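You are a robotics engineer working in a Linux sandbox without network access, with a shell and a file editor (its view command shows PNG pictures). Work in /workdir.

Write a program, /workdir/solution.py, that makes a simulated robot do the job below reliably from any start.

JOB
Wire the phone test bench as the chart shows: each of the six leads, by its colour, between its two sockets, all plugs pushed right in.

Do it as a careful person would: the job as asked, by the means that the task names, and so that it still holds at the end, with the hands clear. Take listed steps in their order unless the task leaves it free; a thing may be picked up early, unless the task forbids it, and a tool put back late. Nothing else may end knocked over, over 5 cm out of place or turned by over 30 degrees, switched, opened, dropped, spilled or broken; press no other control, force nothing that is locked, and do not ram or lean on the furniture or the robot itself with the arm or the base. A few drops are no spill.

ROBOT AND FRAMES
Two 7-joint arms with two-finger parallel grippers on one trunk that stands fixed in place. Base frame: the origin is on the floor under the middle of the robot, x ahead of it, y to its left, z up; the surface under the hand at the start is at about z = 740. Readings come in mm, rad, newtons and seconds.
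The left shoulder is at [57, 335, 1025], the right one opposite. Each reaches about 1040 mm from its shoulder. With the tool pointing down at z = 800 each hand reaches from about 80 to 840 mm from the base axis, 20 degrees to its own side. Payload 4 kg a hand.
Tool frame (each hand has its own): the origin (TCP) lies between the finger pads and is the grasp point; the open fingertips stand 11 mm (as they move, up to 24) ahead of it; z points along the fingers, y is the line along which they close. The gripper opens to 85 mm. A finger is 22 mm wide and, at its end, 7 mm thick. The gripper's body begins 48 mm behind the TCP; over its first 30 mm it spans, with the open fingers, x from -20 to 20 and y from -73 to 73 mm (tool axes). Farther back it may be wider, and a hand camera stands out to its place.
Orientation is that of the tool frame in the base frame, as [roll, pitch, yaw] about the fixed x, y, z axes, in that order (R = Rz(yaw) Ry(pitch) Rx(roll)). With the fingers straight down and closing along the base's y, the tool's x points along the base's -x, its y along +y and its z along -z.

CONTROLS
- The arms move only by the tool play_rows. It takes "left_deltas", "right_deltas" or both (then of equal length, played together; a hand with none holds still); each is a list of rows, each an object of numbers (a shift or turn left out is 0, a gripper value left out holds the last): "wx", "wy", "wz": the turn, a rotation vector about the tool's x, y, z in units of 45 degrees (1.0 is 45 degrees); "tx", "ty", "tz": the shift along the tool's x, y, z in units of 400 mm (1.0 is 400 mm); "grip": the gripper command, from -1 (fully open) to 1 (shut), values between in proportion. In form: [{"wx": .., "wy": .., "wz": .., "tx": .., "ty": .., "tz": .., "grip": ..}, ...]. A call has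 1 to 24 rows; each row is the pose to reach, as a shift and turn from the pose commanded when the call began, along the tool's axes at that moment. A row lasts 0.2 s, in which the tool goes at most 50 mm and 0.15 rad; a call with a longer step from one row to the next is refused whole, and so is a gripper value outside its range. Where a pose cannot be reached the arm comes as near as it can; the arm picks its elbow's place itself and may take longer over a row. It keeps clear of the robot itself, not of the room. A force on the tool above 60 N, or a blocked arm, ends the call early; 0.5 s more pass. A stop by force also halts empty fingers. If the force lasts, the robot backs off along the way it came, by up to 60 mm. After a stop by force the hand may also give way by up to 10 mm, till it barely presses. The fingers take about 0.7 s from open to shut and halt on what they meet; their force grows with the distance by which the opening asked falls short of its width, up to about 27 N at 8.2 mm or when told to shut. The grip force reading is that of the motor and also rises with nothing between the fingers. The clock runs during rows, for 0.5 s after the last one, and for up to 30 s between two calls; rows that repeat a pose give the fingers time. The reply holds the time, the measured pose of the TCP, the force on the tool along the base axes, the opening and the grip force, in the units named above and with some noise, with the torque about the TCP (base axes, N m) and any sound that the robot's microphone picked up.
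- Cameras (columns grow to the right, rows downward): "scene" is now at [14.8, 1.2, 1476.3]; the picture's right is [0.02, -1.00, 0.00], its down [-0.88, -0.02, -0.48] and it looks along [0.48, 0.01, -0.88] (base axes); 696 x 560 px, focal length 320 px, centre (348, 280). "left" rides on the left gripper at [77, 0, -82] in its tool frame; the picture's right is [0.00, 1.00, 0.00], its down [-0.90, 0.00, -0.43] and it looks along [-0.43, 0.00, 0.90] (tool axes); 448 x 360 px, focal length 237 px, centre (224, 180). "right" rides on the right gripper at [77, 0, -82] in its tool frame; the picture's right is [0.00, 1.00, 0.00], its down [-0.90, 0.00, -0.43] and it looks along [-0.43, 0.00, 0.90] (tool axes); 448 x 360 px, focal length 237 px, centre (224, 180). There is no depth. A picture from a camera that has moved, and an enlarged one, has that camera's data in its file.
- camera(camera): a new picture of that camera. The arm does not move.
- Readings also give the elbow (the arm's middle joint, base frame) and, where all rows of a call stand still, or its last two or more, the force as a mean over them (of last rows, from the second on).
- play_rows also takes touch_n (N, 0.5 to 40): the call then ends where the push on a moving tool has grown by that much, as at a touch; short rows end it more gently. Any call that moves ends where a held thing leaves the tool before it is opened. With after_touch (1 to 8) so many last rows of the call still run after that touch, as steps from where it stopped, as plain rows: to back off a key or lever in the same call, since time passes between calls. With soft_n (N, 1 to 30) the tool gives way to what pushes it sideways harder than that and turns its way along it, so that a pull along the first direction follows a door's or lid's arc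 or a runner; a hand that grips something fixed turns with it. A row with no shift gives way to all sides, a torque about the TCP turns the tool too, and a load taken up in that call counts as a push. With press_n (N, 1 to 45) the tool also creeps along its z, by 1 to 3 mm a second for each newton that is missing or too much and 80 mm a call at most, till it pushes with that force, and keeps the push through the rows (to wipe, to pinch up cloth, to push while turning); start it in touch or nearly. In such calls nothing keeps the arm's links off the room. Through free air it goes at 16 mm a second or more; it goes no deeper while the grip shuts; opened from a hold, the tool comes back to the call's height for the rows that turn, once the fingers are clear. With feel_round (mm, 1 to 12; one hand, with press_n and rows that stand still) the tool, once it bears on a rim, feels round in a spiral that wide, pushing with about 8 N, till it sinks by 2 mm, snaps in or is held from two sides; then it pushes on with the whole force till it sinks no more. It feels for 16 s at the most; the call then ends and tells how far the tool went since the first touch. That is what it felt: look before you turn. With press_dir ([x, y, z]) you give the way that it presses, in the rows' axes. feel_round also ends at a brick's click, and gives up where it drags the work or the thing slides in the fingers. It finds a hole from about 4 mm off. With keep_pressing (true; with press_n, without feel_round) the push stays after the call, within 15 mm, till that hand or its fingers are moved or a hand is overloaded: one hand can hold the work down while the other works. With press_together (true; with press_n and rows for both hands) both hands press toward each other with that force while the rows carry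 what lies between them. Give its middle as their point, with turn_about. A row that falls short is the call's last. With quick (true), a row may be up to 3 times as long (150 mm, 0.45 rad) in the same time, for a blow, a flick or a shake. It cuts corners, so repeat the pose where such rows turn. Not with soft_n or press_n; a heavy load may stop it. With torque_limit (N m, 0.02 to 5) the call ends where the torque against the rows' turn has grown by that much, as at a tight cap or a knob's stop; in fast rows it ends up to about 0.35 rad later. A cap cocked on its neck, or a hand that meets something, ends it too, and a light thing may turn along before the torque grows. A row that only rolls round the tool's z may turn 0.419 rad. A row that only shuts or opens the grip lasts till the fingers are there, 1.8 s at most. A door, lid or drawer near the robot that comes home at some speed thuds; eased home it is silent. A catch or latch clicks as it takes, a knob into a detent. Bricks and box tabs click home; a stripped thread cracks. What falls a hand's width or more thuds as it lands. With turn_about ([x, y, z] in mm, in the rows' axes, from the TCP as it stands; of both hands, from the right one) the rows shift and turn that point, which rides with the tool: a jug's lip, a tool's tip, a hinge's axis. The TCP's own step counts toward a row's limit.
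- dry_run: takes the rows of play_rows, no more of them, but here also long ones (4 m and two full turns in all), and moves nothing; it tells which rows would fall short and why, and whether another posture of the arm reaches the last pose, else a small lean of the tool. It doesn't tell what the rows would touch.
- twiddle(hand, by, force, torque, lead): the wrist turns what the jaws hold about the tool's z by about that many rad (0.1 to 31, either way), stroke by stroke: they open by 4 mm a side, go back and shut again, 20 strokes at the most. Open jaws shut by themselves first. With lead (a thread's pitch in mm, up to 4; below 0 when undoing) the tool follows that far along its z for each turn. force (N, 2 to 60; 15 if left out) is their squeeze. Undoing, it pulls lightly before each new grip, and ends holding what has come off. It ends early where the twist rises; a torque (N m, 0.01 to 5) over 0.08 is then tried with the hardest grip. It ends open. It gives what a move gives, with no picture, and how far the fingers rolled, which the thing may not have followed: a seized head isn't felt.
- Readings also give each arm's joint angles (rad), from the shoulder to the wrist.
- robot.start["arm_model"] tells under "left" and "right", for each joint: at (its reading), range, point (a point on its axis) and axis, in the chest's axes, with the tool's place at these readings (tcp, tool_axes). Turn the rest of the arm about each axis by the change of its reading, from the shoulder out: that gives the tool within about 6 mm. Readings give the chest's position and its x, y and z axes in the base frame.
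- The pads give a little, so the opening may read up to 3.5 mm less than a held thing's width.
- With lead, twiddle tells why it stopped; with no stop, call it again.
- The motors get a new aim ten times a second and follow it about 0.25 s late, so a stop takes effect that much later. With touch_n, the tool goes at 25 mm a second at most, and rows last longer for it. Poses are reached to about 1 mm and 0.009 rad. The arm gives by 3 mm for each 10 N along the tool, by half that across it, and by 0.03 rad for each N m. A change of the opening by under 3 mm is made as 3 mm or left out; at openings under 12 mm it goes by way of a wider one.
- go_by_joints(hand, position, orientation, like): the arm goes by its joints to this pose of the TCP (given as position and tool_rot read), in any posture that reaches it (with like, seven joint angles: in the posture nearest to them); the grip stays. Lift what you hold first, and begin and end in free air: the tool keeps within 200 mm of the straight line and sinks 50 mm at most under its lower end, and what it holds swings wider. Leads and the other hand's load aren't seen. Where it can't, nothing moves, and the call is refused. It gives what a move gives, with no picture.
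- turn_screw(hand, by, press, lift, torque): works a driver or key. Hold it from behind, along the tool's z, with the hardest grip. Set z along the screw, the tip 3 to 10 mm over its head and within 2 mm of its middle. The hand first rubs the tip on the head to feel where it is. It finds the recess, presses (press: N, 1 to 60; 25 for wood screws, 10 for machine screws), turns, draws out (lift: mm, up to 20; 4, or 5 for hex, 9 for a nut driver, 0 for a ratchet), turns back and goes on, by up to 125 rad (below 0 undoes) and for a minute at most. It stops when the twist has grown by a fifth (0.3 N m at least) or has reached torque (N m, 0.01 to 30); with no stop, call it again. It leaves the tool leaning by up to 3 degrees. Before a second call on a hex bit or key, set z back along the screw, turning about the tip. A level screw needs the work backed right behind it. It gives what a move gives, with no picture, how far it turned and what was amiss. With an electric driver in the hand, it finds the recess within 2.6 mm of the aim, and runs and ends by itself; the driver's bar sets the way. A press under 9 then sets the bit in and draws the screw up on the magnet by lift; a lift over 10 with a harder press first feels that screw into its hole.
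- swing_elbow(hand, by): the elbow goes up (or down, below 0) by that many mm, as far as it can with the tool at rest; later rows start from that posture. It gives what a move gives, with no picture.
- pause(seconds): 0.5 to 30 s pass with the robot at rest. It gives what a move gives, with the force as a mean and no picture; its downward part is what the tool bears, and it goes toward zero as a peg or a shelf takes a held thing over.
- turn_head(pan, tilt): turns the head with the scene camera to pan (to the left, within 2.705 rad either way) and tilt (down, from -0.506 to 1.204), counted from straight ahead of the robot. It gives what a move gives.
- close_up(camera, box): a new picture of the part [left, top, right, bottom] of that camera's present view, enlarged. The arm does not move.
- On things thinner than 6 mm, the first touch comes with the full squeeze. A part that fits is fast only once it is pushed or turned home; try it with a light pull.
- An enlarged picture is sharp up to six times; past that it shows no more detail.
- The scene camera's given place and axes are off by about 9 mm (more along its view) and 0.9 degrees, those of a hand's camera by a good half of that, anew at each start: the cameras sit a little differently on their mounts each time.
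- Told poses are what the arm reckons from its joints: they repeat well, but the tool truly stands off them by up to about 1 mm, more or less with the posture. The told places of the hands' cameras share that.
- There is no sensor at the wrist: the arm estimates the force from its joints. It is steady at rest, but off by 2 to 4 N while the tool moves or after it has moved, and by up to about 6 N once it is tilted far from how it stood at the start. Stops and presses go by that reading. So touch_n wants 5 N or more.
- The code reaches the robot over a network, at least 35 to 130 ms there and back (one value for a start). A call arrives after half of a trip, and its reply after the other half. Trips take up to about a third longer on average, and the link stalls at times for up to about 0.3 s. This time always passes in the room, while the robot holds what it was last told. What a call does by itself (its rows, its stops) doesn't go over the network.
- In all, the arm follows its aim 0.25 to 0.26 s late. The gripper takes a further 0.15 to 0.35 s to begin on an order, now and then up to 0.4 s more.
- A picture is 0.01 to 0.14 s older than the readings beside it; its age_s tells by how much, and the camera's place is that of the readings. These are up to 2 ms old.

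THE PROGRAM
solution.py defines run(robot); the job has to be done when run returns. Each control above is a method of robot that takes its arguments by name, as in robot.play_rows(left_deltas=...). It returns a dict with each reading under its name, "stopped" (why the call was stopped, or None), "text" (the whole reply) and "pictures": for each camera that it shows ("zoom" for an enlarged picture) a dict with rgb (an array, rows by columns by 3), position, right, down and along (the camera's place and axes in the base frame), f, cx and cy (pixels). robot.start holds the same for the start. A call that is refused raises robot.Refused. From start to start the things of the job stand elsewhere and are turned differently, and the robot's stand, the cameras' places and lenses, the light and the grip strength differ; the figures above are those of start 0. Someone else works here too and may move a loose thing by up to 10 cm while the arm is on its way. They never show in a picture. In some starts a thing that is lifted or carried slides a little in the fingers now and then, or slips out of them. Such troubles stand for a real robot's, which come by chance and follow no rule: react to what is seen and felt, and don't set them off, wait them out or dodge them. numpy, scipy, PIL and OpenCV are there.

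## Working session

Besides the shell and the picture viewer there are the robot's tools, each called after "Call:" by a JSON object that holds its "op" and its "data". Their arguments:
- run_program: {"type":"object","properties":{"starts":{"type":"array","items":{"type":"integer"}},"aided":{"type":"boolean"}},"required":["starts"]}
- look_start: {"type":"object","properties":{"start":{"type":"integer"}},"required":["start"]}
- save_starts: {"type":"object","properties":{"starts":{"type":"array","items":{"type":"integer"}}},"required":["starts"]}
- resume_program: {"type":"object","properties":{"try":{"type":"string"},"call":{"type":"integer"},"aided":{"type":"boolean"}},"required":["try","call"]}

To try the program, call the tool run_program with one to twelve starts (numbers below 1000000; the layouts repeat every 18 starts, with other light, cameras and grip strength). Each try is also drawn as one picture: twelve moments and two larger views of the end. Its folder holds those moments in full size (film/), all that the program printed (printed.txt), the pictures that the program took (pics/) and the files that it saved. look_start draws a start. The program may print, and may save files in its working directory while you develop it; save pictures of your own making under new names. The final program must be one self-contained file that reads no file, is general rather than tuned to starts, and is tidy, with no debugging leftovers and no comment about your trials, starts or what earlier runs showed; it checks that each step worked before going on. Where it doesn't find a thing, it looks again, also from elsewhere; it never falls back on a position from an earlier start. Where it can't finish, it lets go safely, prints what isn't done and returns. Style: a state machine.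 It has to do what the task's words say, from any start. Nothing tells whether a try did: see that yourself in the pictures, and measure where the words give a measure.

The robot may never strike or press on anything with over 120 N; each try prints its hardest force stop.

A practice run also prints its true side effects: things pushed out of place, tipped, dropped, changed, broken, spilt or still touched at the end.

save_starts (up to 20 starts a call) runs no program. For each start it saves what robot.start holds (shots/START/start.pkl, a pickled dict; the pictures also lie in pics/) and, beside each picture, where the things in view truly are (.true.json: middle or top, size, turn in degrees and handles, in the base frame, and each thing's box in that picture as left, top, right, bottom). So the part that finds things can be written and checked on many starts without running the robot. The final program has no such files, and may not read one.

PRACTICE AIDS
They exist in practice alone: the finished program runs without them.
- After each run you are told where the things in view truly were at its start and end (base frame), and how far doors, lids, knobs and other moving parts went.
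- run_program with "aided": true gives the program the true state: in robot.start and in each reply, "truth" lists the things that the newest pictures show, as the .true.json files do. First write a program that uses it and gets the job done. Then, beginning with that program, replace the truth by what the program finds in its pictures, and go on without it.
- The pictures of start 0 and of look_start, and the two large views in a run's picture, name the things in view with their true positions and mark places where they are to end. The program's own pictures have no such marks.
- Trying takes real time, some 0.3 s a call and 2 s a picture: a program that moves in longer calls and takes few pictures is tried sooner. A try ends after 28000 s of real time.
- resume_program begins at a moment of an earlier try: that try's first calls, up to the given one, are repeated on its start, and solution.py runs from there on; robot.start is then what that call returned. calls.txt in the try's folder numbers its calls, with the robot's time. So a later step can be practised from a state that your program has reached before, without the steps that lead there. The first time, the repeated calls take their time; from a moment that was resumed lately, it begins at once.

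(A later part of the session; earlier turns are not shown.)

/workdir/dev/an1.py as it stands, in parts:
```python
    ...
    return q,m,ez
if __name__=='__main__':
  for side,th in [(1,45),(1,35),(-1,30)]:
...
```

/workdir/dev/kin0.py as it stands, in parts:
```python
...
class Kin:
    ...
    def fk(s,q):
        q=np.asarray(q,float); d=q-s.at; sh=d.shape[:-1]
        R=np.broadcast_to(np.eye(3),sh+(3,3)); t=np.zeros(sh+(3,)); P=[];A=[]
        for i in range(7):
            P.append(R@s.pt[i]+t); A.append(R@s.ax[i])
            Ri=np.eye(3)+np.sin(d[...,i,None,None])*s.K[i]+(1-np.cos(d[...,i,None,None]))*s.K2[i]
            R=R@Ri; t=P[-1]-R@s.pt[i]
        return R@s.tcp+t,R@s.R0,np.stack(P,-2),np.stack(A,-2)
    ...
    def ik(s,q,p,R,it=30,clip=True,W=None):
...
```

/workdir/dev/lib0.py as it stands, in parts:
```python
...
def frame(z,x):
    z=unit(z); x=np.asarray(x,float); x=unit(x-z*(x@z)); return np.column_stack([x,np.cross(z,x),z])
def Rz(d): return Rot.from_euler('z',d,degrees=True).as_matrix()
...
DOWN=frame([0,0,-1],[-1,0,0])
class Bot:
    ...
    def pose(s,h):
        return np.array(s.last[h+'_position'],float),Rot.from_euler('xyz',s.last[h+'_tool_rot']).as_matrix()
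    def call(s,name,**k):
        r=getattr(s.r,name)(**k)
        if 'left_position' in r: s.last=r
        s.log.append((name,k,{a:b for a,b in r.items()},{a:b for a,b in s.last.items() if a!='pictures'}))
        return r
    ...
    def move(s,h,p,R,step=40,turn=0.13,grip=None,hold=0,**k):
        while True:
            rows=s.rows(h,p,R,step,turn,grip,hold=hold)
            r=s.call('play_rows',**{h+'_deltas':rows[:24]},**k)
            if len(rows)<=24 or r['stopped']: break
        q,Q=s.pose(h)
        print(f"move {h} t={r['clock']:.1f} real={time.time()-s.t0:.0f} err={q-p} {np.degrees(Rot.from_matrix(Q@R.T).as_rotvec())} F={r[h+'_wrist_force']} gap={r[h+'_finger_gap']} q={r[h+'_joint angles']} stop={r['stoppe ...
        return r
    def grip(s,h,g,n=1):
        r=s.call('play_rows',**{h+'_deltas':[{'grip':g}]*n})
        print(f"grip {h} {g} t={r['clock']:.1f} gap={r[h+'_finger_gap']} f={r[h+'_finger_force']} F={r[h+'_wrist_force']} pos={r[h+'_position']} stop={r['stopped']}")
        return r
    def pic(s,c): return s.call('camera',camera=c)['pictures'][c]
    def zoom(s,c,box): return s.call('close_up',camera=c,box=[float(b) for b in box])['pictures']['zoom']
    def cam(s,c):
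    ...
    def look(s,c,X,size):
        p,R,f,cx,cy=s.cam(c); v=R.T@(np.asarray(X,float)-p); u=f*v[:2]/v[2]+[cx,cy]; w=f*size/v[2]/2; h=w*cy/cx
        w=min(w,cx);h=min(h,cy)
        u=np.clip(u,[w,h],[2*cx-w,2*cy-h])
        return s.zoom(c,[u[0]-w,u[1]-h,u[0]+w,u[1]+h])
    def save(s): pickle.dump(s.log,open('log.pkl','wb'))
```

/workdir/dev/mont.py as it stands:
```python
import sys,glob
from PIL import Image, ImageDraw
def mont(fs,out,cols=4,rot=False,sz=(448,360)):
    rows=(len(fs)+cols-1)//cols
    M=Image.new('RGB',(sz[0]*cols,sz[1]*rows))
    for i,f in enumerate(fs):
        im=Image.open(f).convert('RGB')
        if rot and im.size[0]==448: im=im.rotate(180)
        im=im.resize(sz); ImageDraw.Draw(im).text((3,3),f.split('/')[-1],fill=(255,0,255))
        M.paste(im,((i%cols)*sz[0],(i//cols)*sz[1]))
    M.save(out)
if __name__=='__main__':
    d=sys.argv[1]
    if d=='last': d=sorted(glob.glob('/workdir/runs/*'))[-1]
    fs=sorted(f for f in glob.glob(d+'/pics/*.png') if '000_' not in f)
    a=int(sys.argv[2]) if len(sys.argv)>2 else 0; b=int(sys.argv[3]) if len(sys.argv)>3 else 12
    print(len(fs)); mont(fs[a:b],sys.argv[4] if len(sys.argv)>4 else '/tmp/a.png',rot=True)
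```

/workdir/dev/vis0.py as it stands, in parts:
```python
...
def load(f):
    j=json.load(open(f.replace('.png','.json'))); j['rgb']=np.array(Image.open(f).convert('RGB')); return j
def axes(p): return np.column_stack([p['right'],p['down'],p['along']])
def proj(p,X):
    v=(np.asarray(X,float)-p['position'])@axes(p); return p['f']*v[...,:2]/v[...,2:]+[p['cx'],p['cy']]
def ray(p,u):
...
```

View /tmp/a.png

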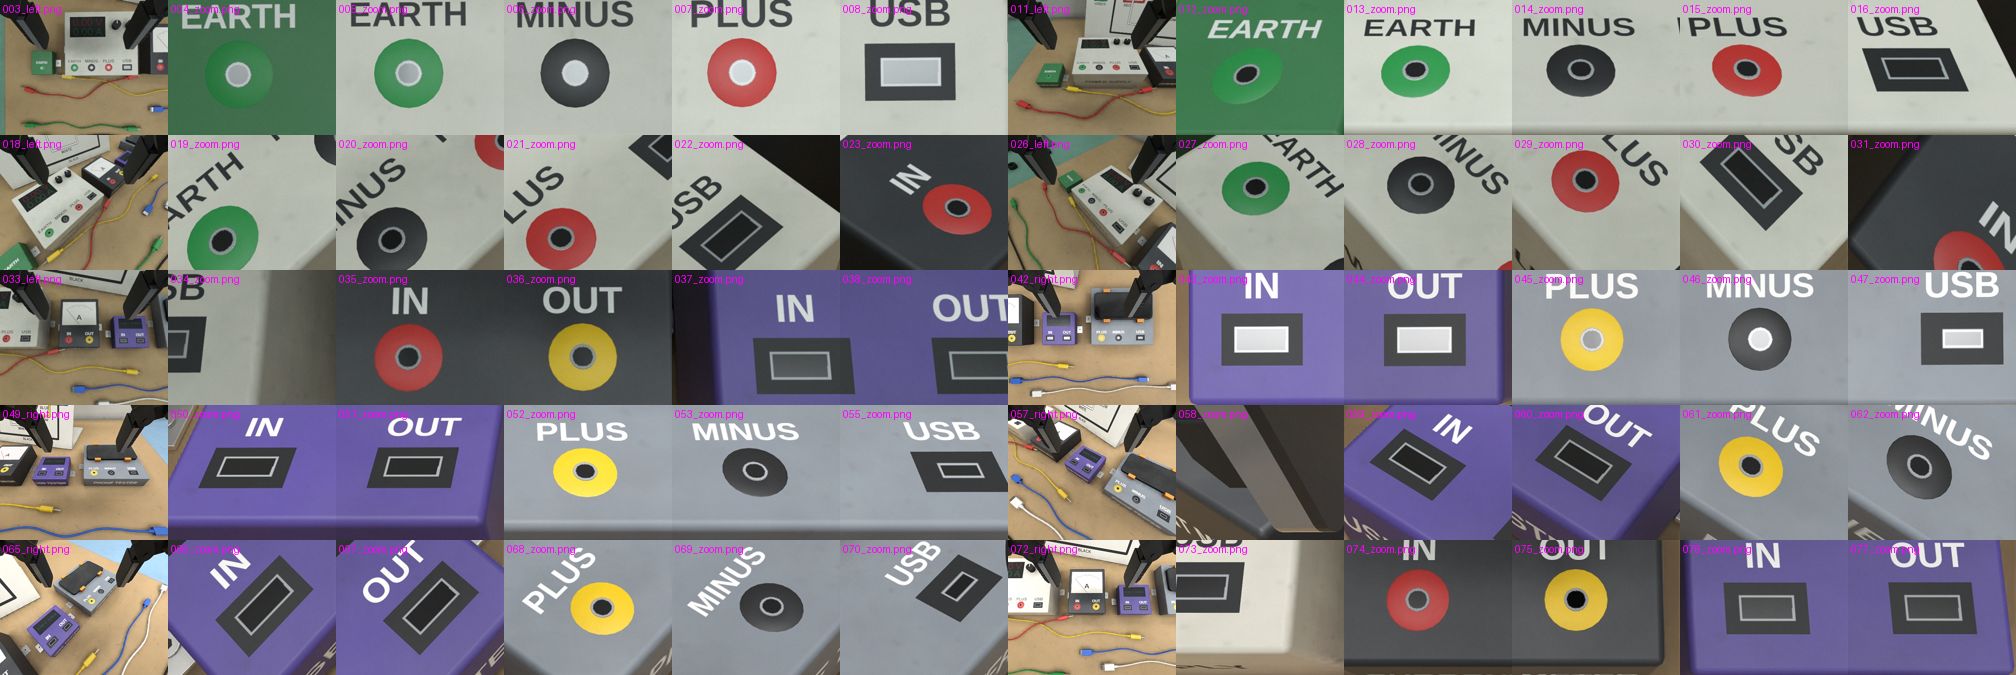

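View /tmp/b.png

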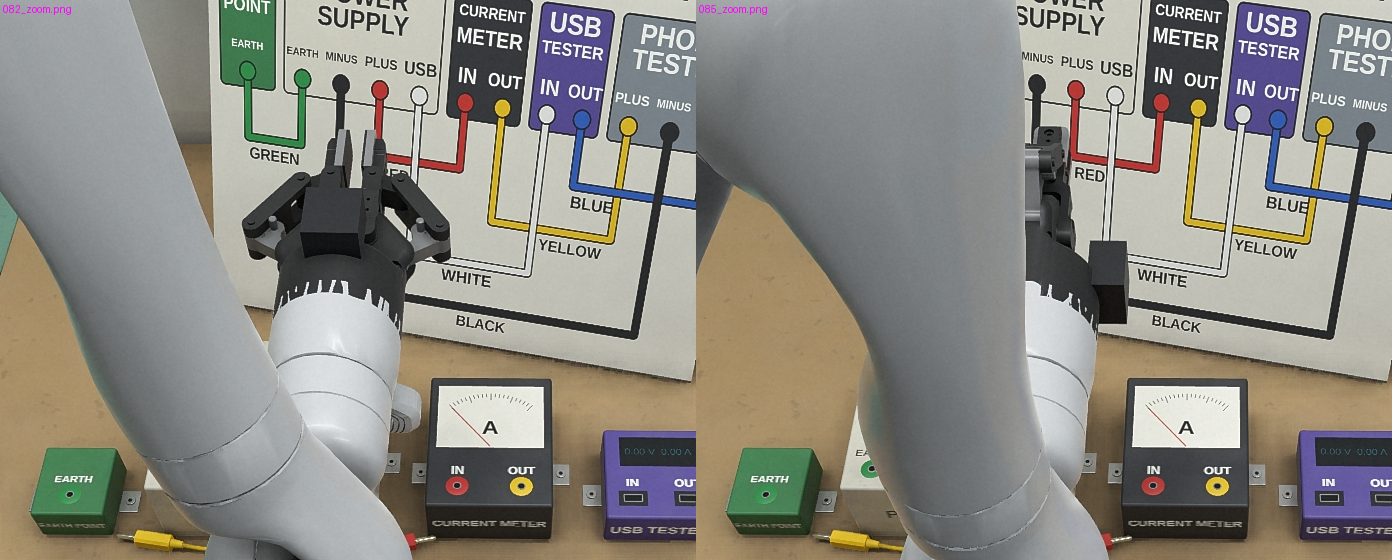

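```bash
cd /workdir/dev; cat > ba0.py <<'E'
from vis0 import *
from scipy.spatial.transform import Rotation as Rot
from scipy.optimize import least_squares
S=dict(e=(509,336,768),pE=(509,240,803),pM=(509,198,803),pP=(509,156,803),pU=(509,111,803),mI=(512,35,788),mO=(512,-15,788),tI=(515,-95,771),tO=(515,-138,771),fP=(515,-225,775),fM=(515,-267,775),fU=(515,-312,775))
def contour(kind):
    pts=[];nrm=[]
    if kind=='b':
        for r,n in((9,48),(3.5,32)):
            t=np.arange(n)*2*np.pi/n; d=np.c_[np.cos(t),np.sin(t)]; pts.append(d*r); nrm.append(d)
    else:
        for hx,hy in {'a':((7.5,12),(4,8)),'c':((7.5,12),(3,6))}[kind]:
            for s in(1,-1):
                t=np.linspace(-.8,.8,12); pts.append(np.c_[np.full(12,s*hx),t*hy]); nrm.append(np.tile([s,0],(12,1)))
                pts.append(np.c_[t*hx,np.full(12,s*hy)]); nrm.append(np.tile([0,s],(12,1)))
    return np.vstack(pts),np.vstack(nrm).astype(float)
def patch(p,X,h,s):
    g=np.arange(-h,h+1e-6,s); G=np.stack([*np.meshgrid(g,g,indexing='ij'),np.zeros((len(g),len(g)))],-1)+X
    u=(proj(p,G)-0.5).astype(np.float32)
    return cv2.remap(p['rgb'],u[...,0],u[...,1],cv2.INTER_LINEAR,borderMode=cv2.BORDER_REPLICATE).astype(np.float32)
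def find(p,X,kind,h=28,s=0.25):
    im=cv2.GaussianBlur(np.sqrt(patch(p,X,h,s)),(0,0),1.2)
    gx,gy=np.gradient(im,axis=(0,1)); G=((gx+1j*gy)**2).sum(-1); G=G/(np.abs(G)+0.02)
    pts,n=contour(kind); k=int(13/s); T=np.zeros((2*k+1,2*k+1),complex)
    ij=np.round(pts/s).astype(int)+k; np.add.at(T,(ij[:,0],ij[:,1]),(n[:,0]+1j*n[:,1])**2/len(pts))
    r=cv2.filter2D(G.real.astype(np.float32),-1,T.real.astype(np.float32),borderType=cv2.BORDER_CONSTANT)+cv2.filter2D(G.imag.astype(np.float32),-1,T.imag.astype(np.float32),borderType=cv2.BORDER_CONSTANT)
    i,j=np.unravel_index(r.argmax(),r.shape); c=np.array(X,float)+[i*s-h,j*s-h,0]
    # refine
    for it in range(2):
        t=np.linspace(-0.9,0.9,37); P=c+np.pad(pts[:,None]+n[:,None]*t[:,None],((0,0),(0,0),(0,1)))
        u=(proj(p,P)-0.5).astype(np.float32); v=cv2.remap(cv2.GaussianBlur(p['rgb'].astype(np.float32),(0,0),0.8),u[...,0],u[...,1],cv2.INTER_LINEAR)
        g=np.diff(v,axis=1); m=len(pts)*3//5 if kind=='b' else len(pts)//2
        e=np.r_[np.linalg.norm(g[:m],axis=-1),np.maximum(0,-g[m:,:,2])]
        w=np.maximum(0,e-0.6*e.max(1,keepdims=True))+1e-9; d=(w*(t[1:]+t[:-1])/2).sum(1)/w.sum(1)
        A=np.zeros((len(pts),6)); A[:,:2]=n
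        if kind=='b': A[:m,2]=1;A[m:,3]=1
        else: A[:m,2]=abs(n[:m,0]);A[:m,3]=abs(n[:m,1]);A[m:,4]=abs(n[m:,0]);A[m:,5]=abs(n[m:,1])
        W=np.ones(len(pts))
        for _ in range(5):
            x=np.linalg.lstsq(A*W[:,None],d*W,rcond=None)[0]; W=1/np.sqrt(1+((d-A@x)/0.1)**2)
        c=c+[x[0],x[1],0]
    return c,r.max(),x[2:],np.median(abs(d-A@x))
if __name__=='__main__':
    L=pickle.load(open('../runs/004_start0/log.pkl','rb'))
    seq=sum([['e','pE','pM','pP','pU'],['e','pE','pM','pP','pU'],['pE','pM','pP','pU','mI'],['pE','pM','pP','pU','mI'],['pU','mI','mO','tI','tO'],['tI','tO','fP','fM','fU'],['tI','tO','fP','fM','fU'],['mO','tI','tO','fP','fM'],['tI','tO','fP','fM','fU'],['pU','mI','mO','tI','tO']],[])
    Z=[(k['camera'],r['pictures']['zoom']) for n,k,r,l in L if n=='close_up'][:50]
    kind=lambda k:'c' if k=='fU' else 'a' if k in('pU','tI','tO') else 'b'
    obs=[]
    for k,(c,p) in zip(seq,Z):
        X,sc,x,res=find(p,np.array(S[k],float),kind(k))
        if sc>0.35 and res<0.1: obs.append((c,k,p,proj(p,X)))
        else: print('rej',c,k,X,'%.2f'%sc,x,'%.2f'%res)
    keys=list(S)
    def fix(p,d):
        q=dict(p); A=axes(p); q['position']=p['position']+A@d[:3]; q['right'],q['down'],q['along']=(A@Rot.from_rotvec(d[3:]/300).as_matrix()).T; return q
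    def res(x):
        out=[]
        for c,k,p,u in obs:
            q=fix(p,x[:6] if c=='left' else x[6:12]); X=x[12:].reshape(-1,3)[keys.index(k)]
            out.append((proj(q,X)-u)/q['f']*np.linalg.norm(X-q['position']))
        return np.r_[np.ravel(out),x[:12]*0.05]
    x=least_squares(res,np.r_[np.zeros(12),np.ravel(list(S.values()))],loss='soft_l1',f_scale=0.5).x
    print(x[:6],x[6:12]); r=res(x)[:-12].reshape(-1,2)
    for k,X in zip(keys,x[12:].reshape(-1,3)): print(k,X)
    for (c,k,p,u),e in zip(obs,r):
        X,sc,xx,rs=find(fix(p,x[:6] if c=='left' else x[6:12]),x[12:].reshape(-1,3)[keys.index(k)],kind(k))
        print(c,k,e,'%.2f'%sc,xx,'%.2f'%rs)
    pickle.dump(x,open('cal0.pkl','wb'))
E
python3 ba0.py
```

```text
rej left pU [507.82 117.07 803.  ] 0.99 [ 0.06 -0.07 -0.2  -0.01] 0.14
rej right tI [516.95 -95.05 771.  ] 0.80 [-0.45 -0.67 -0.48 -0.64] 0.16
rej right tO [ 516.97 -137.4   771.  ] 0.80 [-0.41 -0.79 -0.47 -0.62] 0.13
rej right fU [ 515.26 -322.08  775.  ] 0.82 [-0.45 -0.64 -0.39 -0.51] 0.17
rej right mO [488.77  -4.01 788.  ] 0.19 [0.01 0.   0.   0.  ] 0.01
[ 1.45  3.05 16.49  0.2   2.18  0.92] [ 0.1  -4.43 -0.4  -0.02  2.13 -0.44]
e [510.27 334.97 769.71]
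pE [510.32 244.96 803.75]
pM [510.25 206.93 803.94]
pP [510.24 168.96 803.99]
pU [510.21 127.96 804.03]
mI [510.32  38.86 785.57]
mO [510.16  -9.08 786.74]
tI [510.68 -94.27 771.33]
tO [ 510.71 -136.33  771.49]
fP [ 510.93 -223.37  773.04]
fM [ 511.03 -265.31  773.11]
fU [ 511.13 -319.36  773.62]
left e [-0.08  0.02] 0.64 [-0.55 -0.38  0.    0.  ] 0.05
left pE [-0.07 -0.04] 0.93 [-0.54 -0.32  0.    0.  ] 0.03
left pM [-0.02 -0.11] 0.93 [-0.57 -0.3   0.    0.  ] 0.03
left pP [-0.02 -0.15] 0.91 [-0.57 -0.31  0.    0.  ] 0.03
left pU [ 0.01 -0.27] 0.81 [-0.52 -0.6  -0.52 -0.66] 0.06
left e [0.08 0.01] 0.63 [-0.54 -0.37  0.    0.  ] 0.06
left pE [ 0.01 -0.08] 0.93 [-0.54 -0.26  0.    0.  ] 0.05
left pM [-0.   -0.03] 0.96 [-0.55 -0.24  0.    0.  ] 0.06
left pP [0.06 0.02] 0.92 [-0.56 -0.25  0.    0.  ] 0.05
left pE [0.07 0.01] 0.77 [-0.53 -0.27  0.    0.  ] 0.04
left pM [0.12 0.03] 0.81 [-0.56 -0.26  0.    0.  ] 0.04
left pP [0.11 0.  ] 0.83 [-0.57 -0.26  0.    0.  ] 0.04
left pU [ 0.07 -0.03] 0.71 [-0.55 -0.34 -0.53 -0.68] 0.08
left mI [ 0.18 -0.02] 0.92 [-0.5  -0.41  0.    0.  ] 0.05
left pE [-0.03  0.05] 0.91 [-0.56 -0.28  0.    0.  ] 0.04
left pM [-0.06 -0.02] 0.93 [-0.58 -0.27  0.    0.  ] 0.04
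left pP [-0.12 -0.06] 0.91 [-0.55 -0.26  0.    0.  ] 0.04
left pU [-0.   -0.11] 0.70 [-0.48 -0.63 -0.52 -0.6 ] 0.16
left mI [-0.03 -0.13] 0.49 [-0.06 -0.02  0.    0.  ] 0.04
left pU [-0.07  0.12] 0.61 [-0.01 -0.11 -0.01 -0.05] 0.03
left mI [-0.26  0.08] 0.90 [-0.52 -0.3   0.    0.  ] 0.04
left mO [-0.14  0.09] 0.90 [-0.56 -0.33  0.    0.  ] 0.03
left tI [0.19 0.33] 0.73 [-0.5  -0.3  -0.5  -0.63] 0.23
left tO [-0.    0.37] 0.55 [-0.51 -0.07 -0.51 -0.02] 0.03
right tI [-0.04 -0.12] 0.71 [-0.52 -0.47 -0.53 -0.69] 0.06
right tO [-0.31 -0.03] 0.70 [-0.54 -0.62 -0.55 -0.72] 0.05
right fP [0.   0.07] 0.90 [-0.56 -0.34  0.    0.  ] 0.03
right fM [0.01 0.03] 0.93 [-0.54 -0.33  0.    0.  ] 0.04
right fU [0.01 0.01] 0.79 [-0.54 -0.75 -0.48 -0.6 ] 0.02
right fP [-0.02  0.01] 0.92 [-0.54 -0.32  0.    0.  ] 0.06
right fM [-0.05 -0.02] 0.92 [-0.55 -0.29  0.    0.  ] 0.06
right tI [0.29 0.17] 0.72 [-0.53 -0.73 -0.53 -0.71] 0.08
right tO [0.19 0.08] 0.70 [-0.52 -0.14 -0.53  0.03] 0.09
right fP [0.02 0.05] 0.92 [-0.54 -0.33  0.    0.  ] 0.04
right fM [-0.04  0.12] 0.90 [-0.54 -0.28  0.    0.  ] 0.04
right tI [-0.39  0.2 ] 0.67 [-0.55 -0.12 -0.55  0.18] 0.07
right tO [ 0.06 -0.25] 0.67 [-0.55 -0.26 -0.54  0.06] 0.06
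right fP [-0.1  -0.05] 0.90 [-0.56 -0.38  0.    0.  ] 0.05
right fM [-0.1 -0.1] 0.89 [-0.55 -0.33  0.    0.  ] 0.04
right fU [-0.01  0.  ] 0.83 [-0.55 -0.57 -0.43 -0.56] 0.07
right pU [0.08 0.15] 0.54 [-0.57 -0.15 -0.54 -0.08] 0.04
right mI [ 0.42 -0.09] 0.86 [-0.56 -0.33  0.    0.  ] 0.04
right mO [ 0.15 -0.09] 0.88 [-0.59 -0.36  0.    0.  ] 0.04
right tI [ 0.01 -0.04] 0.70 [-0.55 -0.7  -0.53 -0.68] 0.06
right tO [-0.11 -0.13] 0.73 [-0.52 -0.69 -0.54 -0.67] 0.04
```

```bash
cd /workdir/dev; cat > lib1.py <<'E'
def tool(a,u,th,side):
    th=np.radians(th); a=np.array(a,float);u=np.array(u,float)
    z=np.sin(th)*a-np.cos(th)*u; x=side*(np.cos(th)*a+np.sin(th)*u); return frame(z,x)
def choose(K,h,poses,n=400):
    rng=np.random.default_rng(0); sg=1 if h=='left' else -1
    margin=lambda q:np.minimum(q-K.lim[:,0],K.lim[:,1]-q).min(-1)
    q=rng.uniform(K.lim[:,0],K.lim[:,1],(n,7)); q[:,1]=np.abs(q[:,1]);q[:,0]*=0.6
    q,e=K.ik(q,*poses[0],it=25); q=q[e<1e-3]; P=K.fk(q)[2]
    q0=q=q[(P[:,3,2]>980)&(q[:,1]>0)&(P[:,3,0]>0)&(sg*P[:,3,1]>150)]; m=margin(q)
    for (p0,R0),(p1,R1) in zip(poses,poses[1:]):
        w=Rot.from_matrix(R0.T@R1).as_rotvec()
        for f in np.linspace(0,1,15)[1:]:
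            q,e=K.ik(q,p0+f*(p1-p0),R0@Rot.from_rotvec(w*f).as_matrix(),it=4,clip=False)
            m=np.minimum(m,np.where((e<0.01)&(K.fk(q)[2][:,3,2]>980),margin(q),-1))
    i=np.argmax(np.minimum(m,0.3)+K.fk(q0)[2][:,3,2]*1e-4+0.1*(q0[:,5]>0)); print('choose',h,m[i],q0[i],q[i]); return q0[i]
SOCK=dict(e=(510.3,335,769.7),pE=(510.3,245,803.8),pM=(510.3,207,803.9),pP=(510.3,169,804),pU=(510.2,128,804),mI=(510.3,38.9,785.8),mO=(510.3,-9.1,786),tI=(510.7,-94.3,771.4),tO=(510.7,-136.3,771.5),fP=(510.9,-223.4,773),fM=(511,-265.3,773.1),fU=(511.1,-319.4,773.4))
GEO=dict(b=(10.5,16,5),a=(13,9,4.5),c=(14,7,4.5))
def truth(b,name,near):
    r=b.call('camera',camera='scene'); T=[t for t in r['truth'] if t['name']==name]
    t=min(T,key=lambda t:np.linalg.norm(np.array(t['centre'][:2])-near)); print(t); return t
def eul(R): return [float(x) for x in Rot.from_matrix(R).as_euler('xyz')]
def pick_insert(b,h,c,yaw,kind,sock,uyaw,th=45,side=1,stage=9):
    K=Kin(b.r.start,h) if 'arm_model' in b.r.start else b.K[h]
    front,pin,hz=GEO[kind]; Z=np.array([0,0,1.]); t=np.radians(th)
    a=np.array([-np.sin(np.radians(yaw)),np.cos(np.radians(yaw)),0]); R0=tool(a,Z,th,side)
    face=np.array([c[0],c[1],740+hz])+front*a
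    F=face-(3+11*np.cos(t))*a; F[2]=740+0.8+11*np.sin(t); p0=F-23.5*R0[:,2]
    u=Rz(uyaw)@[-1,0,0]; R1=tool(-Z,u,th,side); S=np.array(SOCK[sock])
    q=choose(K,h,[(p0+120*Z,R0),(p0,R0),(p0+120*Z,R0),(S+90*Z,R1),(S+25*Z,R1)])
    r=b.call('go_by_joints',hand=h,position=list(map(float,p0+120*Z)),orientation=eul(R0),like=list(map(float,q))); print(r['stopped'],r[h+'_joint angles'],r['clock'])
    b.move(h,p0+25*Z,R0,grip=0.35,hold=3); b.pic(h)
    b.move(h,p0+3*Z,R0,hold=2)
    b.move(h,p0-3*Z,R0,step=1,touch_n=5,hold=2)
    b.move(h,p0,R0,hold=3); b.look(h,face,70)
    b.grip(h,1); b.look(h,face,70)
    p,R=b.pose(h); loc=R.T@(face-p)
    b.move(h,p0+40*Z,R0,step=15); b.move(h,p0+120*Z,R0); b.look(h,b.pose(h)[0]+R0@loc,70); b.look('scene',[430,c[1]/2,780],700)
    b.move(h,S+(pin+60)*Z-R1@loc,R1,step=25); b.look(h,b.pose(h)[0]+R1@loc,70)
    b.move(h,S+(pin+4)*Z-R1@loc,R1,step=15,hold=3); b.move(h,S+(pin+4)*Z-R1@loc,R1,hold=2); b.pic(h); b.look(h,S+10*Z,70); b.look('scene',S,200)
    for d in np.arange(pin+1,-9,-2):
        r=b.move(h,S+d*Z-R1@loc,R1,hold=2); p,R=b.pose(h); print('   face',p+R@loc-S,[l for l in r['text'].split('\n') if 'sound' in l.lower() or 'click' in l.lower()])
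        if r[h+'_wrist_force'][2]>25 or d<-2: break
    b.look(h,S+10*Z,70)
    b.grip(h,0.3); b.look(h,S+10*Z,70)
    p,R=b.pose(h); b.move(h,p-50*R[:,2],R,step=15); b.pic(h); b.move(h,p-50*R[:,2]+120*Z,R)
E
cat > e3.py <<'E'
def run(robot):
    b=Bot(robot)
    try:
        b.move('left',[450,400,1020],DOWN)
        pick_insert(b,'right',(355,-45),3,'a','tI',0)
        b.move('right',[450,-400,1020],DOWN); b.look('scene',[430,-150,780],600)
        pick_insert(b,'left',(335,85),178,'b','pE',35)
        b.move('left',[450,450,1020],DOWN); b.look('scene',[430,200,780],600)
    finally: b.save()
E
cat lib0.py kin0.py lib1.py e3.py > ../solution.py
```

```text
(no output)
```

Call:
{"op": "run_program", "data": {"starts": [0]}}

```text
start 0: the program ran to its end; ended at 86 s after 76 calls; force stops 0; side effects: none; picture: runs/005_start0/film.png
truly, at the start (base frame, mm): black lead middle [305.0, 22.0, 742.0]; black plug middle [310.0, 341.0, 745.0], turned -1.0 degrees; black plug middle [297.0, -298.0, 745.0], turned 179.0 degrees; green lead middle [342.0, 235.0, 743.0]; green plug middle [346.0, 384.0, 745.0], turned -2.0 degrees; green plug middle [335.0, 85.0, 745.0], turned 178.0 degrees; white lead middle [366.0, -236.0, 742.0]; white plug middle [355.0, -45.0, 744.0], turned 3.0 degrees; white plug middle [374.0, -428.0, 744.0], turned -177.0 degrees; red lead middle [442.0, 233.0, 744.0]; red plug middle [448.0, 386.0, 745.0], turned -19.0 degrees; red plug middle [484.0, 82.0, 746.0], turned -166.0 degrees; blue lead middle [393.0, -162.0, 742.0]; blue plug middle [390.0, 15.0, 744.0], turned 1.0 degrees; blue plug middle [394.0, -338.0, 744.0], turned -179.0 degrees; yellow lead middle [450.0, 78.0, 742.0]
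truly, at the end (base frame, mm): black lead middle [305.0, 22.0, 742.0]; black plug middle [310.0, 341.0, 745.0], turned -1.0 degrees; black plug middle [297.0, -298.0, 745.0], turned 179.0 degrees; green lead middle [475.0, 317.0, 813.0]; green plug middle [368.0, 366.0, 748.0], turned 81.0 degrees; green plug middle [510.0, 245.0, 815.0], turned 125.0 degrees; white lead middle [486.0, -224.0, 791.0]; white plug middle [511.0, -94.0, 785.0], turned 89.0 degrees; white plug middle [381.0, -368.0, 748.0], turned 132.0 degrees; red lead middle [442.0, 232.0, 744.0]; red plug middle [448.0, 386.0, 745.0], turned -19.0 degrees; red plug middle [484.0, 82.0, 746.0], turned -166.0 degrees; blue lead middle [393.0, -162.0, 742.0]; blue plug middle [390.0, 15.0, 744.0], turned 1.0 degrees; blue plug middle [394.0, -338.0, 744.0], turned -179.0 degrees; yellow lead middle [450.0, 78.0, 742.0]
46 0.04 0.85] [ 0.11 -0.04  0.05] F=[2.9, 0.9, 3.6] gap=10.8 q=[0.906, 0.632, 0.258, 2.224, 1.461, 0.611, 0.454] stop=None pics=[]
   face [ 0.47  0.1  15.89] []
move left t=68.6 real=70 err=[0.66 0.64 1.05] [ 0.16 -0.28  0.19] F=[4.3, 1.4, 4.2] gap=10.8 q=[0.908, 0.639, 0.26, 2.227, 1.475, 0.611, 0.433] stop=None pics=[]
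   face [ 0.76  0.77 14.17] []
move left t=69.8 real=71 err=[0.56 0.74 1.15] [ 0.3  -0.53  0.15] F=[5.0, 2.3, 7.4] gap=10.8 q=[0.911, 0.648, 0.262, 2.229, 1.487, 0.613, 0.412] stop=None pics=[]
   face [ 0.79  0.93 12.37] []
move left t=71.0 real=73 err=[-0.04  0.04 -1.35] [0.01 0.1  0.05] F=[6.5, 3.2, 5.2] gap=10.8 q=[0.904, 0.653, 0.258, 2.229, 1.492, 0.6, 0.412] stop=None pics=[]
   face [-0.1   0.06  7.63] []
move left t=72.1 real=74 err=[-0.04 -0.06  0.65] [0.01 0.1  0.05] F=[5.9, 3.4, 6.1] gap=10.8 q=[0.904, 0.654, 0.258, 2.227, 1.487, 0.602, 0.414] stop=None pics=[]
   face [-0.1  -0.04  7.63] []
move left t=73.3 real=75 err=[-0.04  0.14  1.15] [-0.   -0.11 -0.08] F=[4.1, 3.6, 10.0] gap=10.8 q=[0.906, 0.658, 0.26, 2.234, 1.513, 0.6, 0.386] stop=None pics=[]
   face [0.03 0.12 6.19] []
move left t=74.4 real=77 err=[-0.24  0.24  2.15] [ 0.07 -0.35 -0.05] F=[3.2, 3.7, 13.6] gap=10.8 q=[0.908, 0.663, 0.26, 2.234, 1.518, 0.602, 0.375] stop=None pics=[]
   face [-0.06  0.26  5.27] []
move left t=75.6 real=78 err=[-0.04 -0.06 -0.25] [-0.06  0.34  0.24] F=[3.4, 3.6, 12.1] gap=10.8 q=[0.902, 0.672, 0.258, 2.227, 1.506, 0.593, 0.387] stop=None pics=[]
   face [-0.25 -0.02  0.65] []
move left t=76.8 real=79 err=[-0.24  0.04  1.55] [-0.1  -0.11  0.07] F=[2.0, 4.0, 16.9] gap=10.8 q=[0.906, 0.675, 0.26, 2.234, 1.531, 0.595, 0.358] stop=None pics=[]
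   face [-0.2   0.01  0.57] []
move left t=77.9 real=81 err=[-0.24 -0.16  3.35] [ 0.34 -0.23 -0.04] F=[-1.0, 3.7, 23.2] gap=10.8 q=[0.911, 0.681, 0.26, 2.231, 1.527, 0.604, 0.358] stop=None pics=[]
   face [-0.12 -0.01  0.49] []
grip left 0.3 t=79.8 gap=29.9 f=0.0 F=[0.7, 0.9, 1.0] pos=[493.5, 233.2, 831.8] stop=None
move left t=81.2 real=84 err=[-0.64 -1.07 -9.45] [-0.58  0.92 -0.53] F=[3.6, 2.1, -0.7] gap=29.9 q=[0.965, 0.583, 0.201, 2.243, 1.344, 0.672, 0.506] stop=None pics=[]
move left t=82.6 real=85 err=[0.56 0.63 0.05] [-0.29  0.49  0.04] F=[1.5, 1.0, -1.1] gap=29.9 q=[0.909, 0.267, 0.113, 2.1, 1.002, 0.932, 1.04] stop=None pics=[]
move left t=86.2 real=87 err=[-0.4 -0.1  1.2] [ 0.03 -0.29  0.21] F=[1.8, -1.6, -0.8] gap=29.9 q=[-1.009, 0.436, -1.03, 1.613, 0.382, 1.307, 3.06] stop=None pics=[]
```

```bash
cd /workdir; d=$(ls -d runs/* | tail -1); sed 's/ q=\[[^]]*\]//; s/ pics=\[\]//' $d/printed.txt; python3 dev/mont.py last 0 13; python3 dev/mont.py last 13 26 /tmp/b.png
```

```text
move left t=1.6 real=1 err=[-0.3 -0.3  0.3] [-0.09 -0.29 -0.03] F=[-0.5, -0.3, -1.4] gap=85.1 stop=None
choose right 0.23867336240397652 [-0.38  0.62 -0.74  2.26 -1.03  0.43  2.35] [ 1.46  1.03  0.99  2.27  0.38 -0.42  1.74]
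None [-0.393, 0.634, -0.763, 2.267, -1.026, 0.412, 2.353] 6.1
move right t=7.8 real=5 err=[-1.25  0.08  1.  ] [-0.33  0.41  0.13] F=[-1.8, -2.3, 0.7] gap=27.1 stop=None
move right t=9.1 real=6 err=[ 0.55  0.78 -0.7 ] [ 0.21 -0.13  0.02] F=[-1.6, -2.3, 1.8] gap=27.1 stop=None
move right t=11.2 real=7 err=[ 0.55 -0.32  2.4 ] [ 0.1  -0.14  0.02] F=[-1.3, -2.2, 1.5] gap=27.1 stop=stopped in row 8 (right hand): the force on the tool changed by as much as was asked; the commanded pose now lies on the row's line, as far along as the tool got
move right t=12.5 real=7 err=[ 0.45 -0.22 -0.6 ] [ 0.1  -0.14  0.02] F=[-1.4, -2.3, 1.4] gap=27.1 stop=None
grip right 1 t=13.8 gap=16.1 f=26.9 F=[-2.0, -2.3, 1.4] pos=[356.1, -59.6, 765.7] stop=None
move right t=15.0 real=10 err=[-0.05 -0.02 -0.3 ] [0.07 0.35 0.05] F=[-0.1, -2.6, 0.8] gap=16.1 stop=None
move right t=16.2 real=12 err=[-0.55 -0.32 -0.5 ] [ 0.05 -0.31 -0.2 ] F=[-0.2, -2.3, -0.2] gap=16.1 stop=None
move right t=20.2 real=19 err=[0.8  2.15 0.74] [-0.06  0.19 -0.03] F=[-0.2, -1.6, 0.9] gap=16.1 stop=None
move right t=22.2 real=22 err=[-0.   -1.45 -0.46] [-0.15 -0.09  0.35] F=[0.7, -0.9, 0.8] gap=16.1 stop=None
move right t=23.4 real=23 err=[-0.    0.25 -0.46] [-0.15 -0.09 -0.11] F=[0.4, -1.1, 0.9] gap=16.1 stop=None
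move right t=24.8 real=26 err=[-0.4   0.65  0.24] [ 0.43 -0.04 -0.06] F=[0.4, -1.0, 1.8] gap=16.1 stop=None
   face [-0.38  0.83 10.25] []
move right t=26.0 real=27 err=[-0.6  -0.55  1.24] [-0.06 -0.21 -0.16] F=[0.8, -1.0, 4.3] gap=16.1 stop=None
   face [-0.5  -0.64  9.32] []
move right t=27.1 real=28 err=[-0.1  -0.15  1.94] [0.06 0.08 0.38] F=[-2.3, -1.2, 10.3] gap=16.1 stop=None
   face [-0.14  0.02  7.91] []
move right t=28.3 real=30 err=[-0.4   0.35  1.94] [-0.06 -0.21 -0.39] F=[-3.3, -1.9, 13.6] gap=16.1 stop=None
   face [-0.31  0.17  6.02] []
move right t=29.5 real=31 err=[-0.    0.15 -0.66] [ 0.02 -0.09 -0.01] F=[-4.1, -1.7, 13.1] gap=16.1 stop=None
   face [0.04 0.16 1.37] []
move right t=30.6 real=32 err=[-0.    0.05  1.34] [ 0.15 -0.21  0.05] F=[-5.1, -1.1, 15.6] gap=16.1 stop=None
   face [0.1  0.14 1.41] []
move right t=31.8 real=33 err=[0.3  0.15 3.24] [-0.02 -0.09 -0.11] F=[-6.0, -1.0, 21.8] gap=16.1 stop=None
   face [0.34 0.1  1.27] []
move right t=33.0 real=34 err=[0.8  0.45 3.24] [ 0.14 -0.72 -0.17] F=[-5.2, -1.9, 28.4] gap=16.1 stop=None
   face [ 1.14  0.45 -0.49] []
grip right 0.3 t=34.6 gap=29.9 f=0.0 F=[-0.9, -1.5, 1.8] pos=[490.1, -93.6, 797.3] stop=None
move right t=36.0 real=37 err=[ 0.5  -0.95 -9.81] [-0.58  1.54  0.47] F=[0.4, -1.4, 0.3] gap=29.9 stop=None
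move right t=37.9 real=38 err=[ 0.2  -0.05 -0.61] [ 0.12  0.63 -0.05] F=[0.1, -2.4, 0.7] gap=29.9 stop=None
move right t=42.6 real=41 err=[-0.5  0.6 -0.2] [-0.09 -0.63 -0.21] F=[-0.2, -0.1, -0.1] gap=29.9 stop=None
choose left 0.14881778829768377 [-0.52  0.59 -0.74  2.35 -1.02  0.47  2.44] [1.05 0.74 0.55 2.22 1.55 0.39 0.36]
None [-0.538, 0.602, -0.763, 2.349, -1.007, 0.461, 2.436] 48.3
move left t=50.1 real=46 err=[ 0.11 -0.18  0.4 ] [ 0.19 -0.23  0.15] F=[-0.7, 2.8, 0.2] gap=27.1 stop=None
move left t=51.4 real=47 err=[ 0.11  0.32 -0.3 ] [0.2  0.26 0.12] F=[-1.3, 2.9, 0.4] gap=27.1 stop=None
move left t=53.3 real=48 err=[0.01 0.12 2.6 ] [ 0.09  0.22 -0.07] F=[-0.3, 4.2, 0.9] gap=27.1 stop=stopped in row 7 (left hand): the force on the tool changed by as much as was asked; the commanded pose now lies on the row's line, as far along as the tool got
move left t=54.6 real=48 err=[ 0.11  0.12 -0.3 ] [ 0.09  0.22 -0.07] F=[-0.2, 4.1, 0.7] gap=27.1 stop=None
grip left 1 t=55.9 gap=10.8 f=26.0 F=[-0.5, 4.2, 0.5] pos=[335.8, 102.0, 765.2] stop=None
move left t=57.1 real=52 err=[-0.69 -0.38  0.3 ] [-0.1  -0.26  0.08] F=[-0.5, 3.1, -1.1] gap=10.8 stop=None
move left t=58.2 real=53 err=[-0.19  0.42 -0.2 ] [0.2  0.14 0.24] F=[-0.4, 2.1, -1.9] gap=10.8 stop=None
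move left t=61.7 real=59 err=[ 1.16 -0.96  0.45] [-0.3  -0.32 -0.33] F=[0.7, -0.3, -0.1] gap=10.8 stop=None
move left t=63.8 real=62 err=[-0.14  1.04 -0.75] [0.01 0.24 0.02] F=[1.6, 0.3, 1.7] gap=10.8 stop=None
move left t=64.9 real=64 err=[-0.14 -0.36  0.55] [0.01 0.24 0.02] F=[1.7, 0.6, 1.2] gap=10.8 stop=None
move left t=66.3 real=67 err=[-0.14 -0.16 -0.65] [-0.   -0.25  0.07] F=[2.0, 0.4, 1.3] gap=10.8 stop=None
   face [-0.03 -0.14 16.43] []
move left t=67.5 real=68 err=[0.46 0.04 0.85] [ 0.11 -0.04  0.05] F=[2.9, 0.9, 3.6] gap=10.8 stop=None
   face [ 0.47  0.1  15.89] []
move left t=68.6 real=70 err=[0.66 0.64 1.05] [ 0.16 -0.28  0.19] F=[4.3, 1.4, 4.2] gap=10.8 stop=None
   face [ 0.76  0.77 14.17] []
move left t=69.8 real=71 err=[0.56 0.74 1.15] [ 0.3  -0.53  0.15] F=[5.0, 2.3, 7.4] gap=10.8 stop=None
   face [ 0.79  0.93 12.37] []
move left t=71.0 real=73 err=[-0.04  0.04 -1.35] [0.01 0.1  0.05] F=[6.5, 3.2, 5.2] gap=10.8 stop=None
   face [-0.1   0.06  7.63] []
move left t=72.1 real=74 err=[-0.04 -0.06  0.65] [0.01 0.1  0.05] F=[5.9, 3.4, 6.1] gap=10.8 stop=None
   face [-0.1  -0.04  7.63] []
move left t=73.3 real=75 err=[-0.04  0.14  1.15] [-0.   -0.11 -0.08] F=[4.1, 3.6, 10.0] gap=10.8 stop=None
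   face [0.03 0.12 6.19] []
move left t=74.4 real=77 err=[-0.24  0.24  2.15] [ 0.07 -0.35 -0.05] F=[3.2, 3.7, 13.6] gap=10.8 stop=None
   face [-0.06  0.26  5.27] []
move left t=75.6 real=78 err=[-0.04 -0.06 -0.25] [-0.06  0.34  0.24] F=[3.4, 3.6, 12.1] gap=10.8 stop=None
   face [-0.25 -0.02  0.65] []
move left t=76.8 real=79 err=[-0.24  0.04  1.55] [-0.1  -0.11  0.07] F=[2.0, 4.0, 16.9] gap=10.8 stop=None
   face [-0.2   0.01  0.57] []
move left t=77.9 real=81 err=[-0.24 -0.16  3.35] [ 0.34 -0.23 -0.04] F=[-1.0, 3.7, 23.2] gap=10.8 stop=None
   face [-0.12 -0.01  0.49] []
grip left 0.3 t=79.8 gap=29.9 f=0.0 F=[0.7, 0.9, 1.0] pos=[493.5, 233.2, 831.8] stop=None
move left t=81.2 real=84 err=[-0.64 -1.07 -9.45] [-0.58  0.92 -0.53] F=[3.6, 2.1, -0.7] gap=29.9 stop=None
move left t=82.6 real=85 err=[0.56 0.63 0.05] [-0.29  0.49  0.04] F=[1.5, 1.0, -1.1] gap=29.9 stop=None
move left t=86.2 real=87 err=[-0.4 -0.1  1.2] [ 0.03 -0.29  0.21] F=[1.8, -1.6, -0.8] gap=29.9 stop=None
26
26
```

View /tmp/a.png

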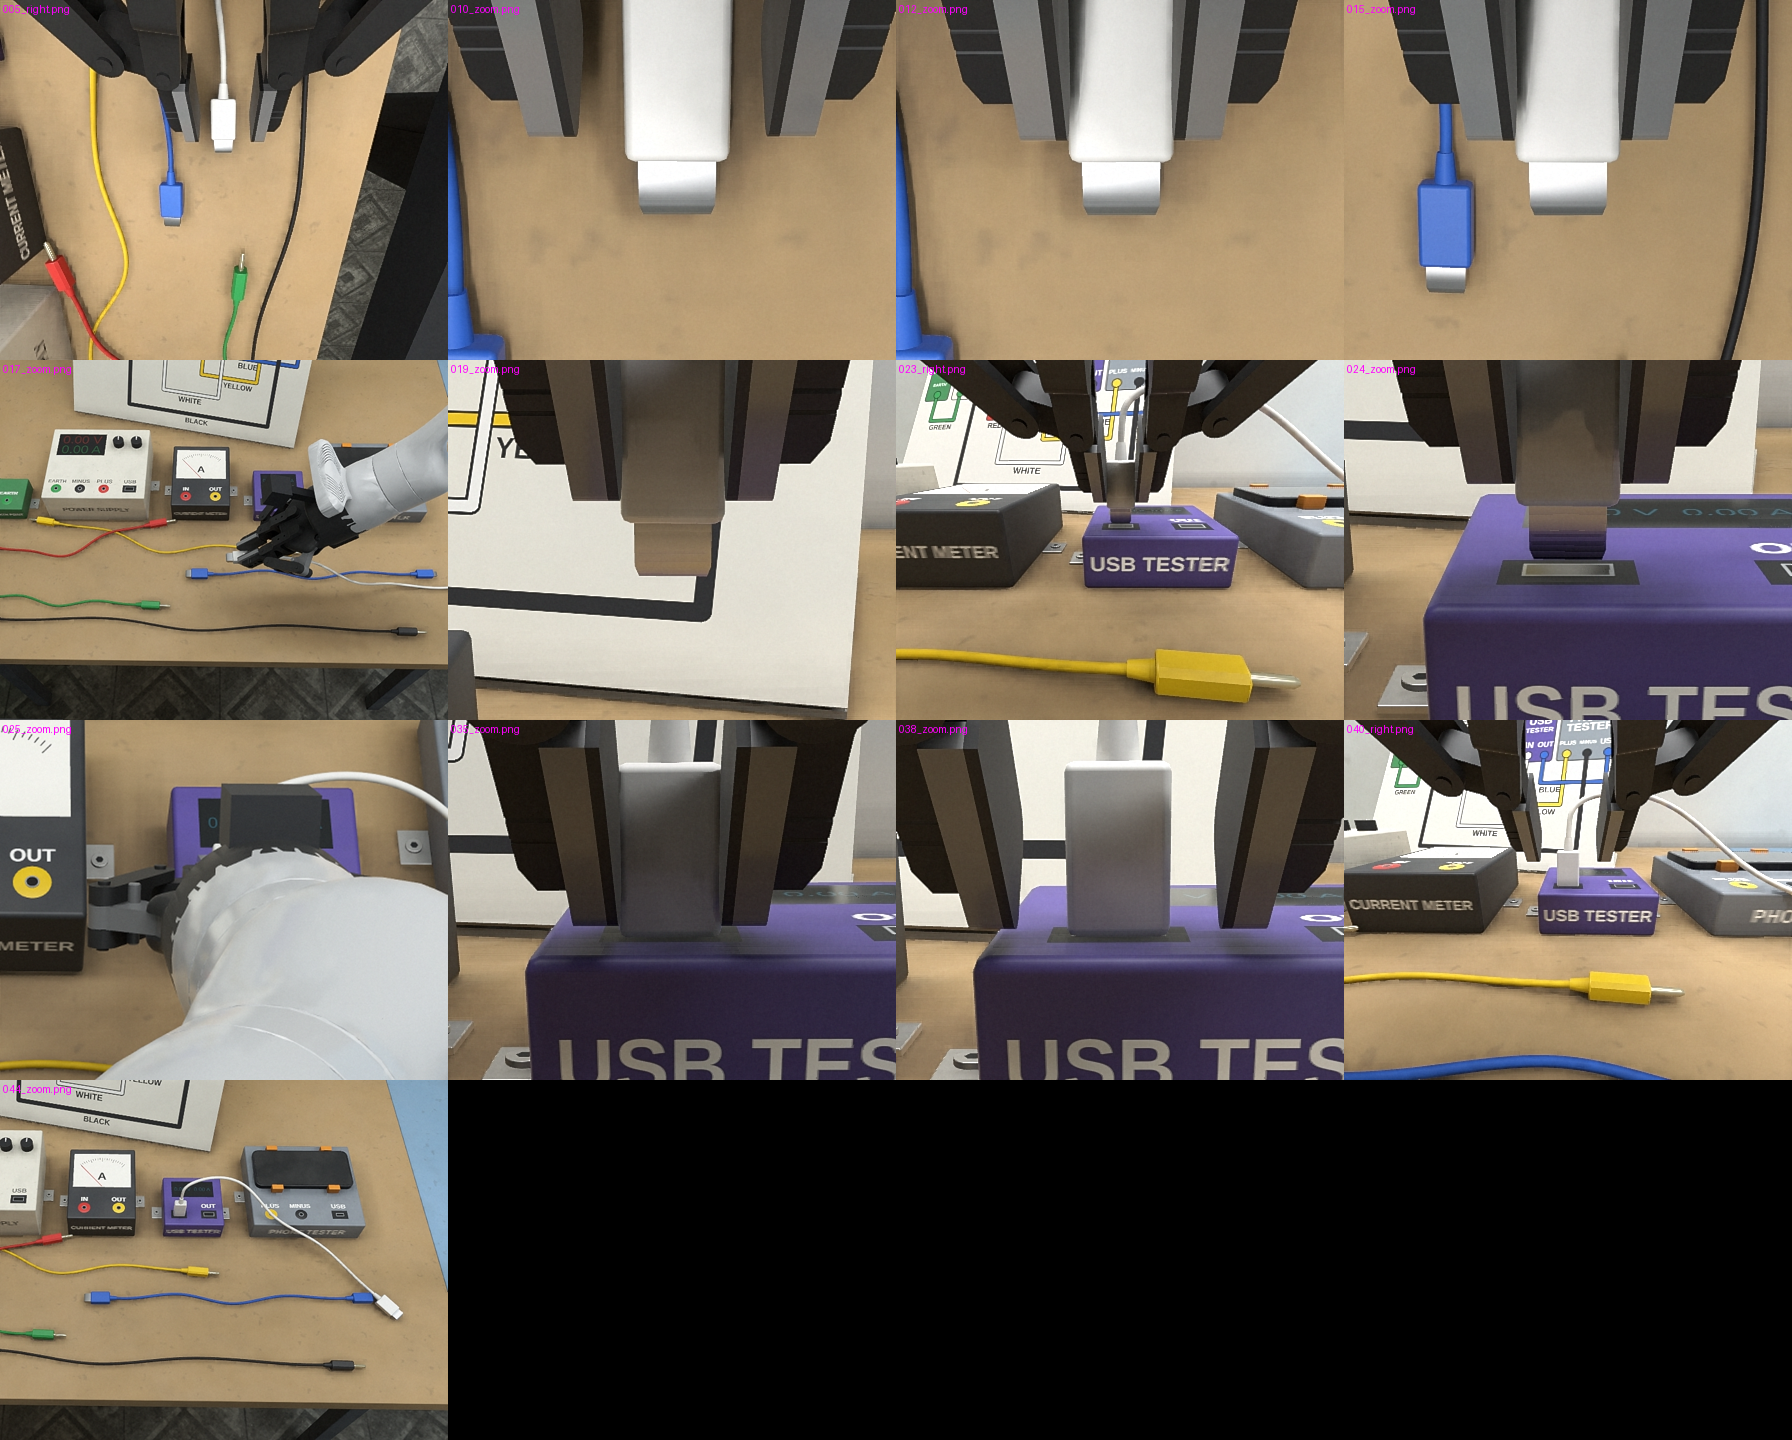

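```bash
cd /workdir; python3 - <<'E'
import sys,glob; sys.path.insert(0,'dev')
from mont import mont
d=sorted(glob.glob('runs/*'))[-1]
fs=sorted(f for f in glob.glob(d+'/pics/*.png') if '000_' not in f)
mont([fs[i] for i in (14,15,18,19,20,22,24,25)],'/tmp/b.png',cols=4,rot=True)
E
sed -n 1,200p runs/005_start0/calls.txt | sed -n 28,40p
```

```text
28 31.8 s play_rows
29 33.0 s play_rows
30 33.0 s close_up
31 34.6 s play_rows
32 34.7 s close_up
33 36.0 s play_rows
34 36.1 s camera
35 37.9 s play_rows
36 42.6 s play_rows
37 42.7 s close_up
38 48.3 s go_by_joints
39 50.1 s play_rows
40 50.2 s camera
```

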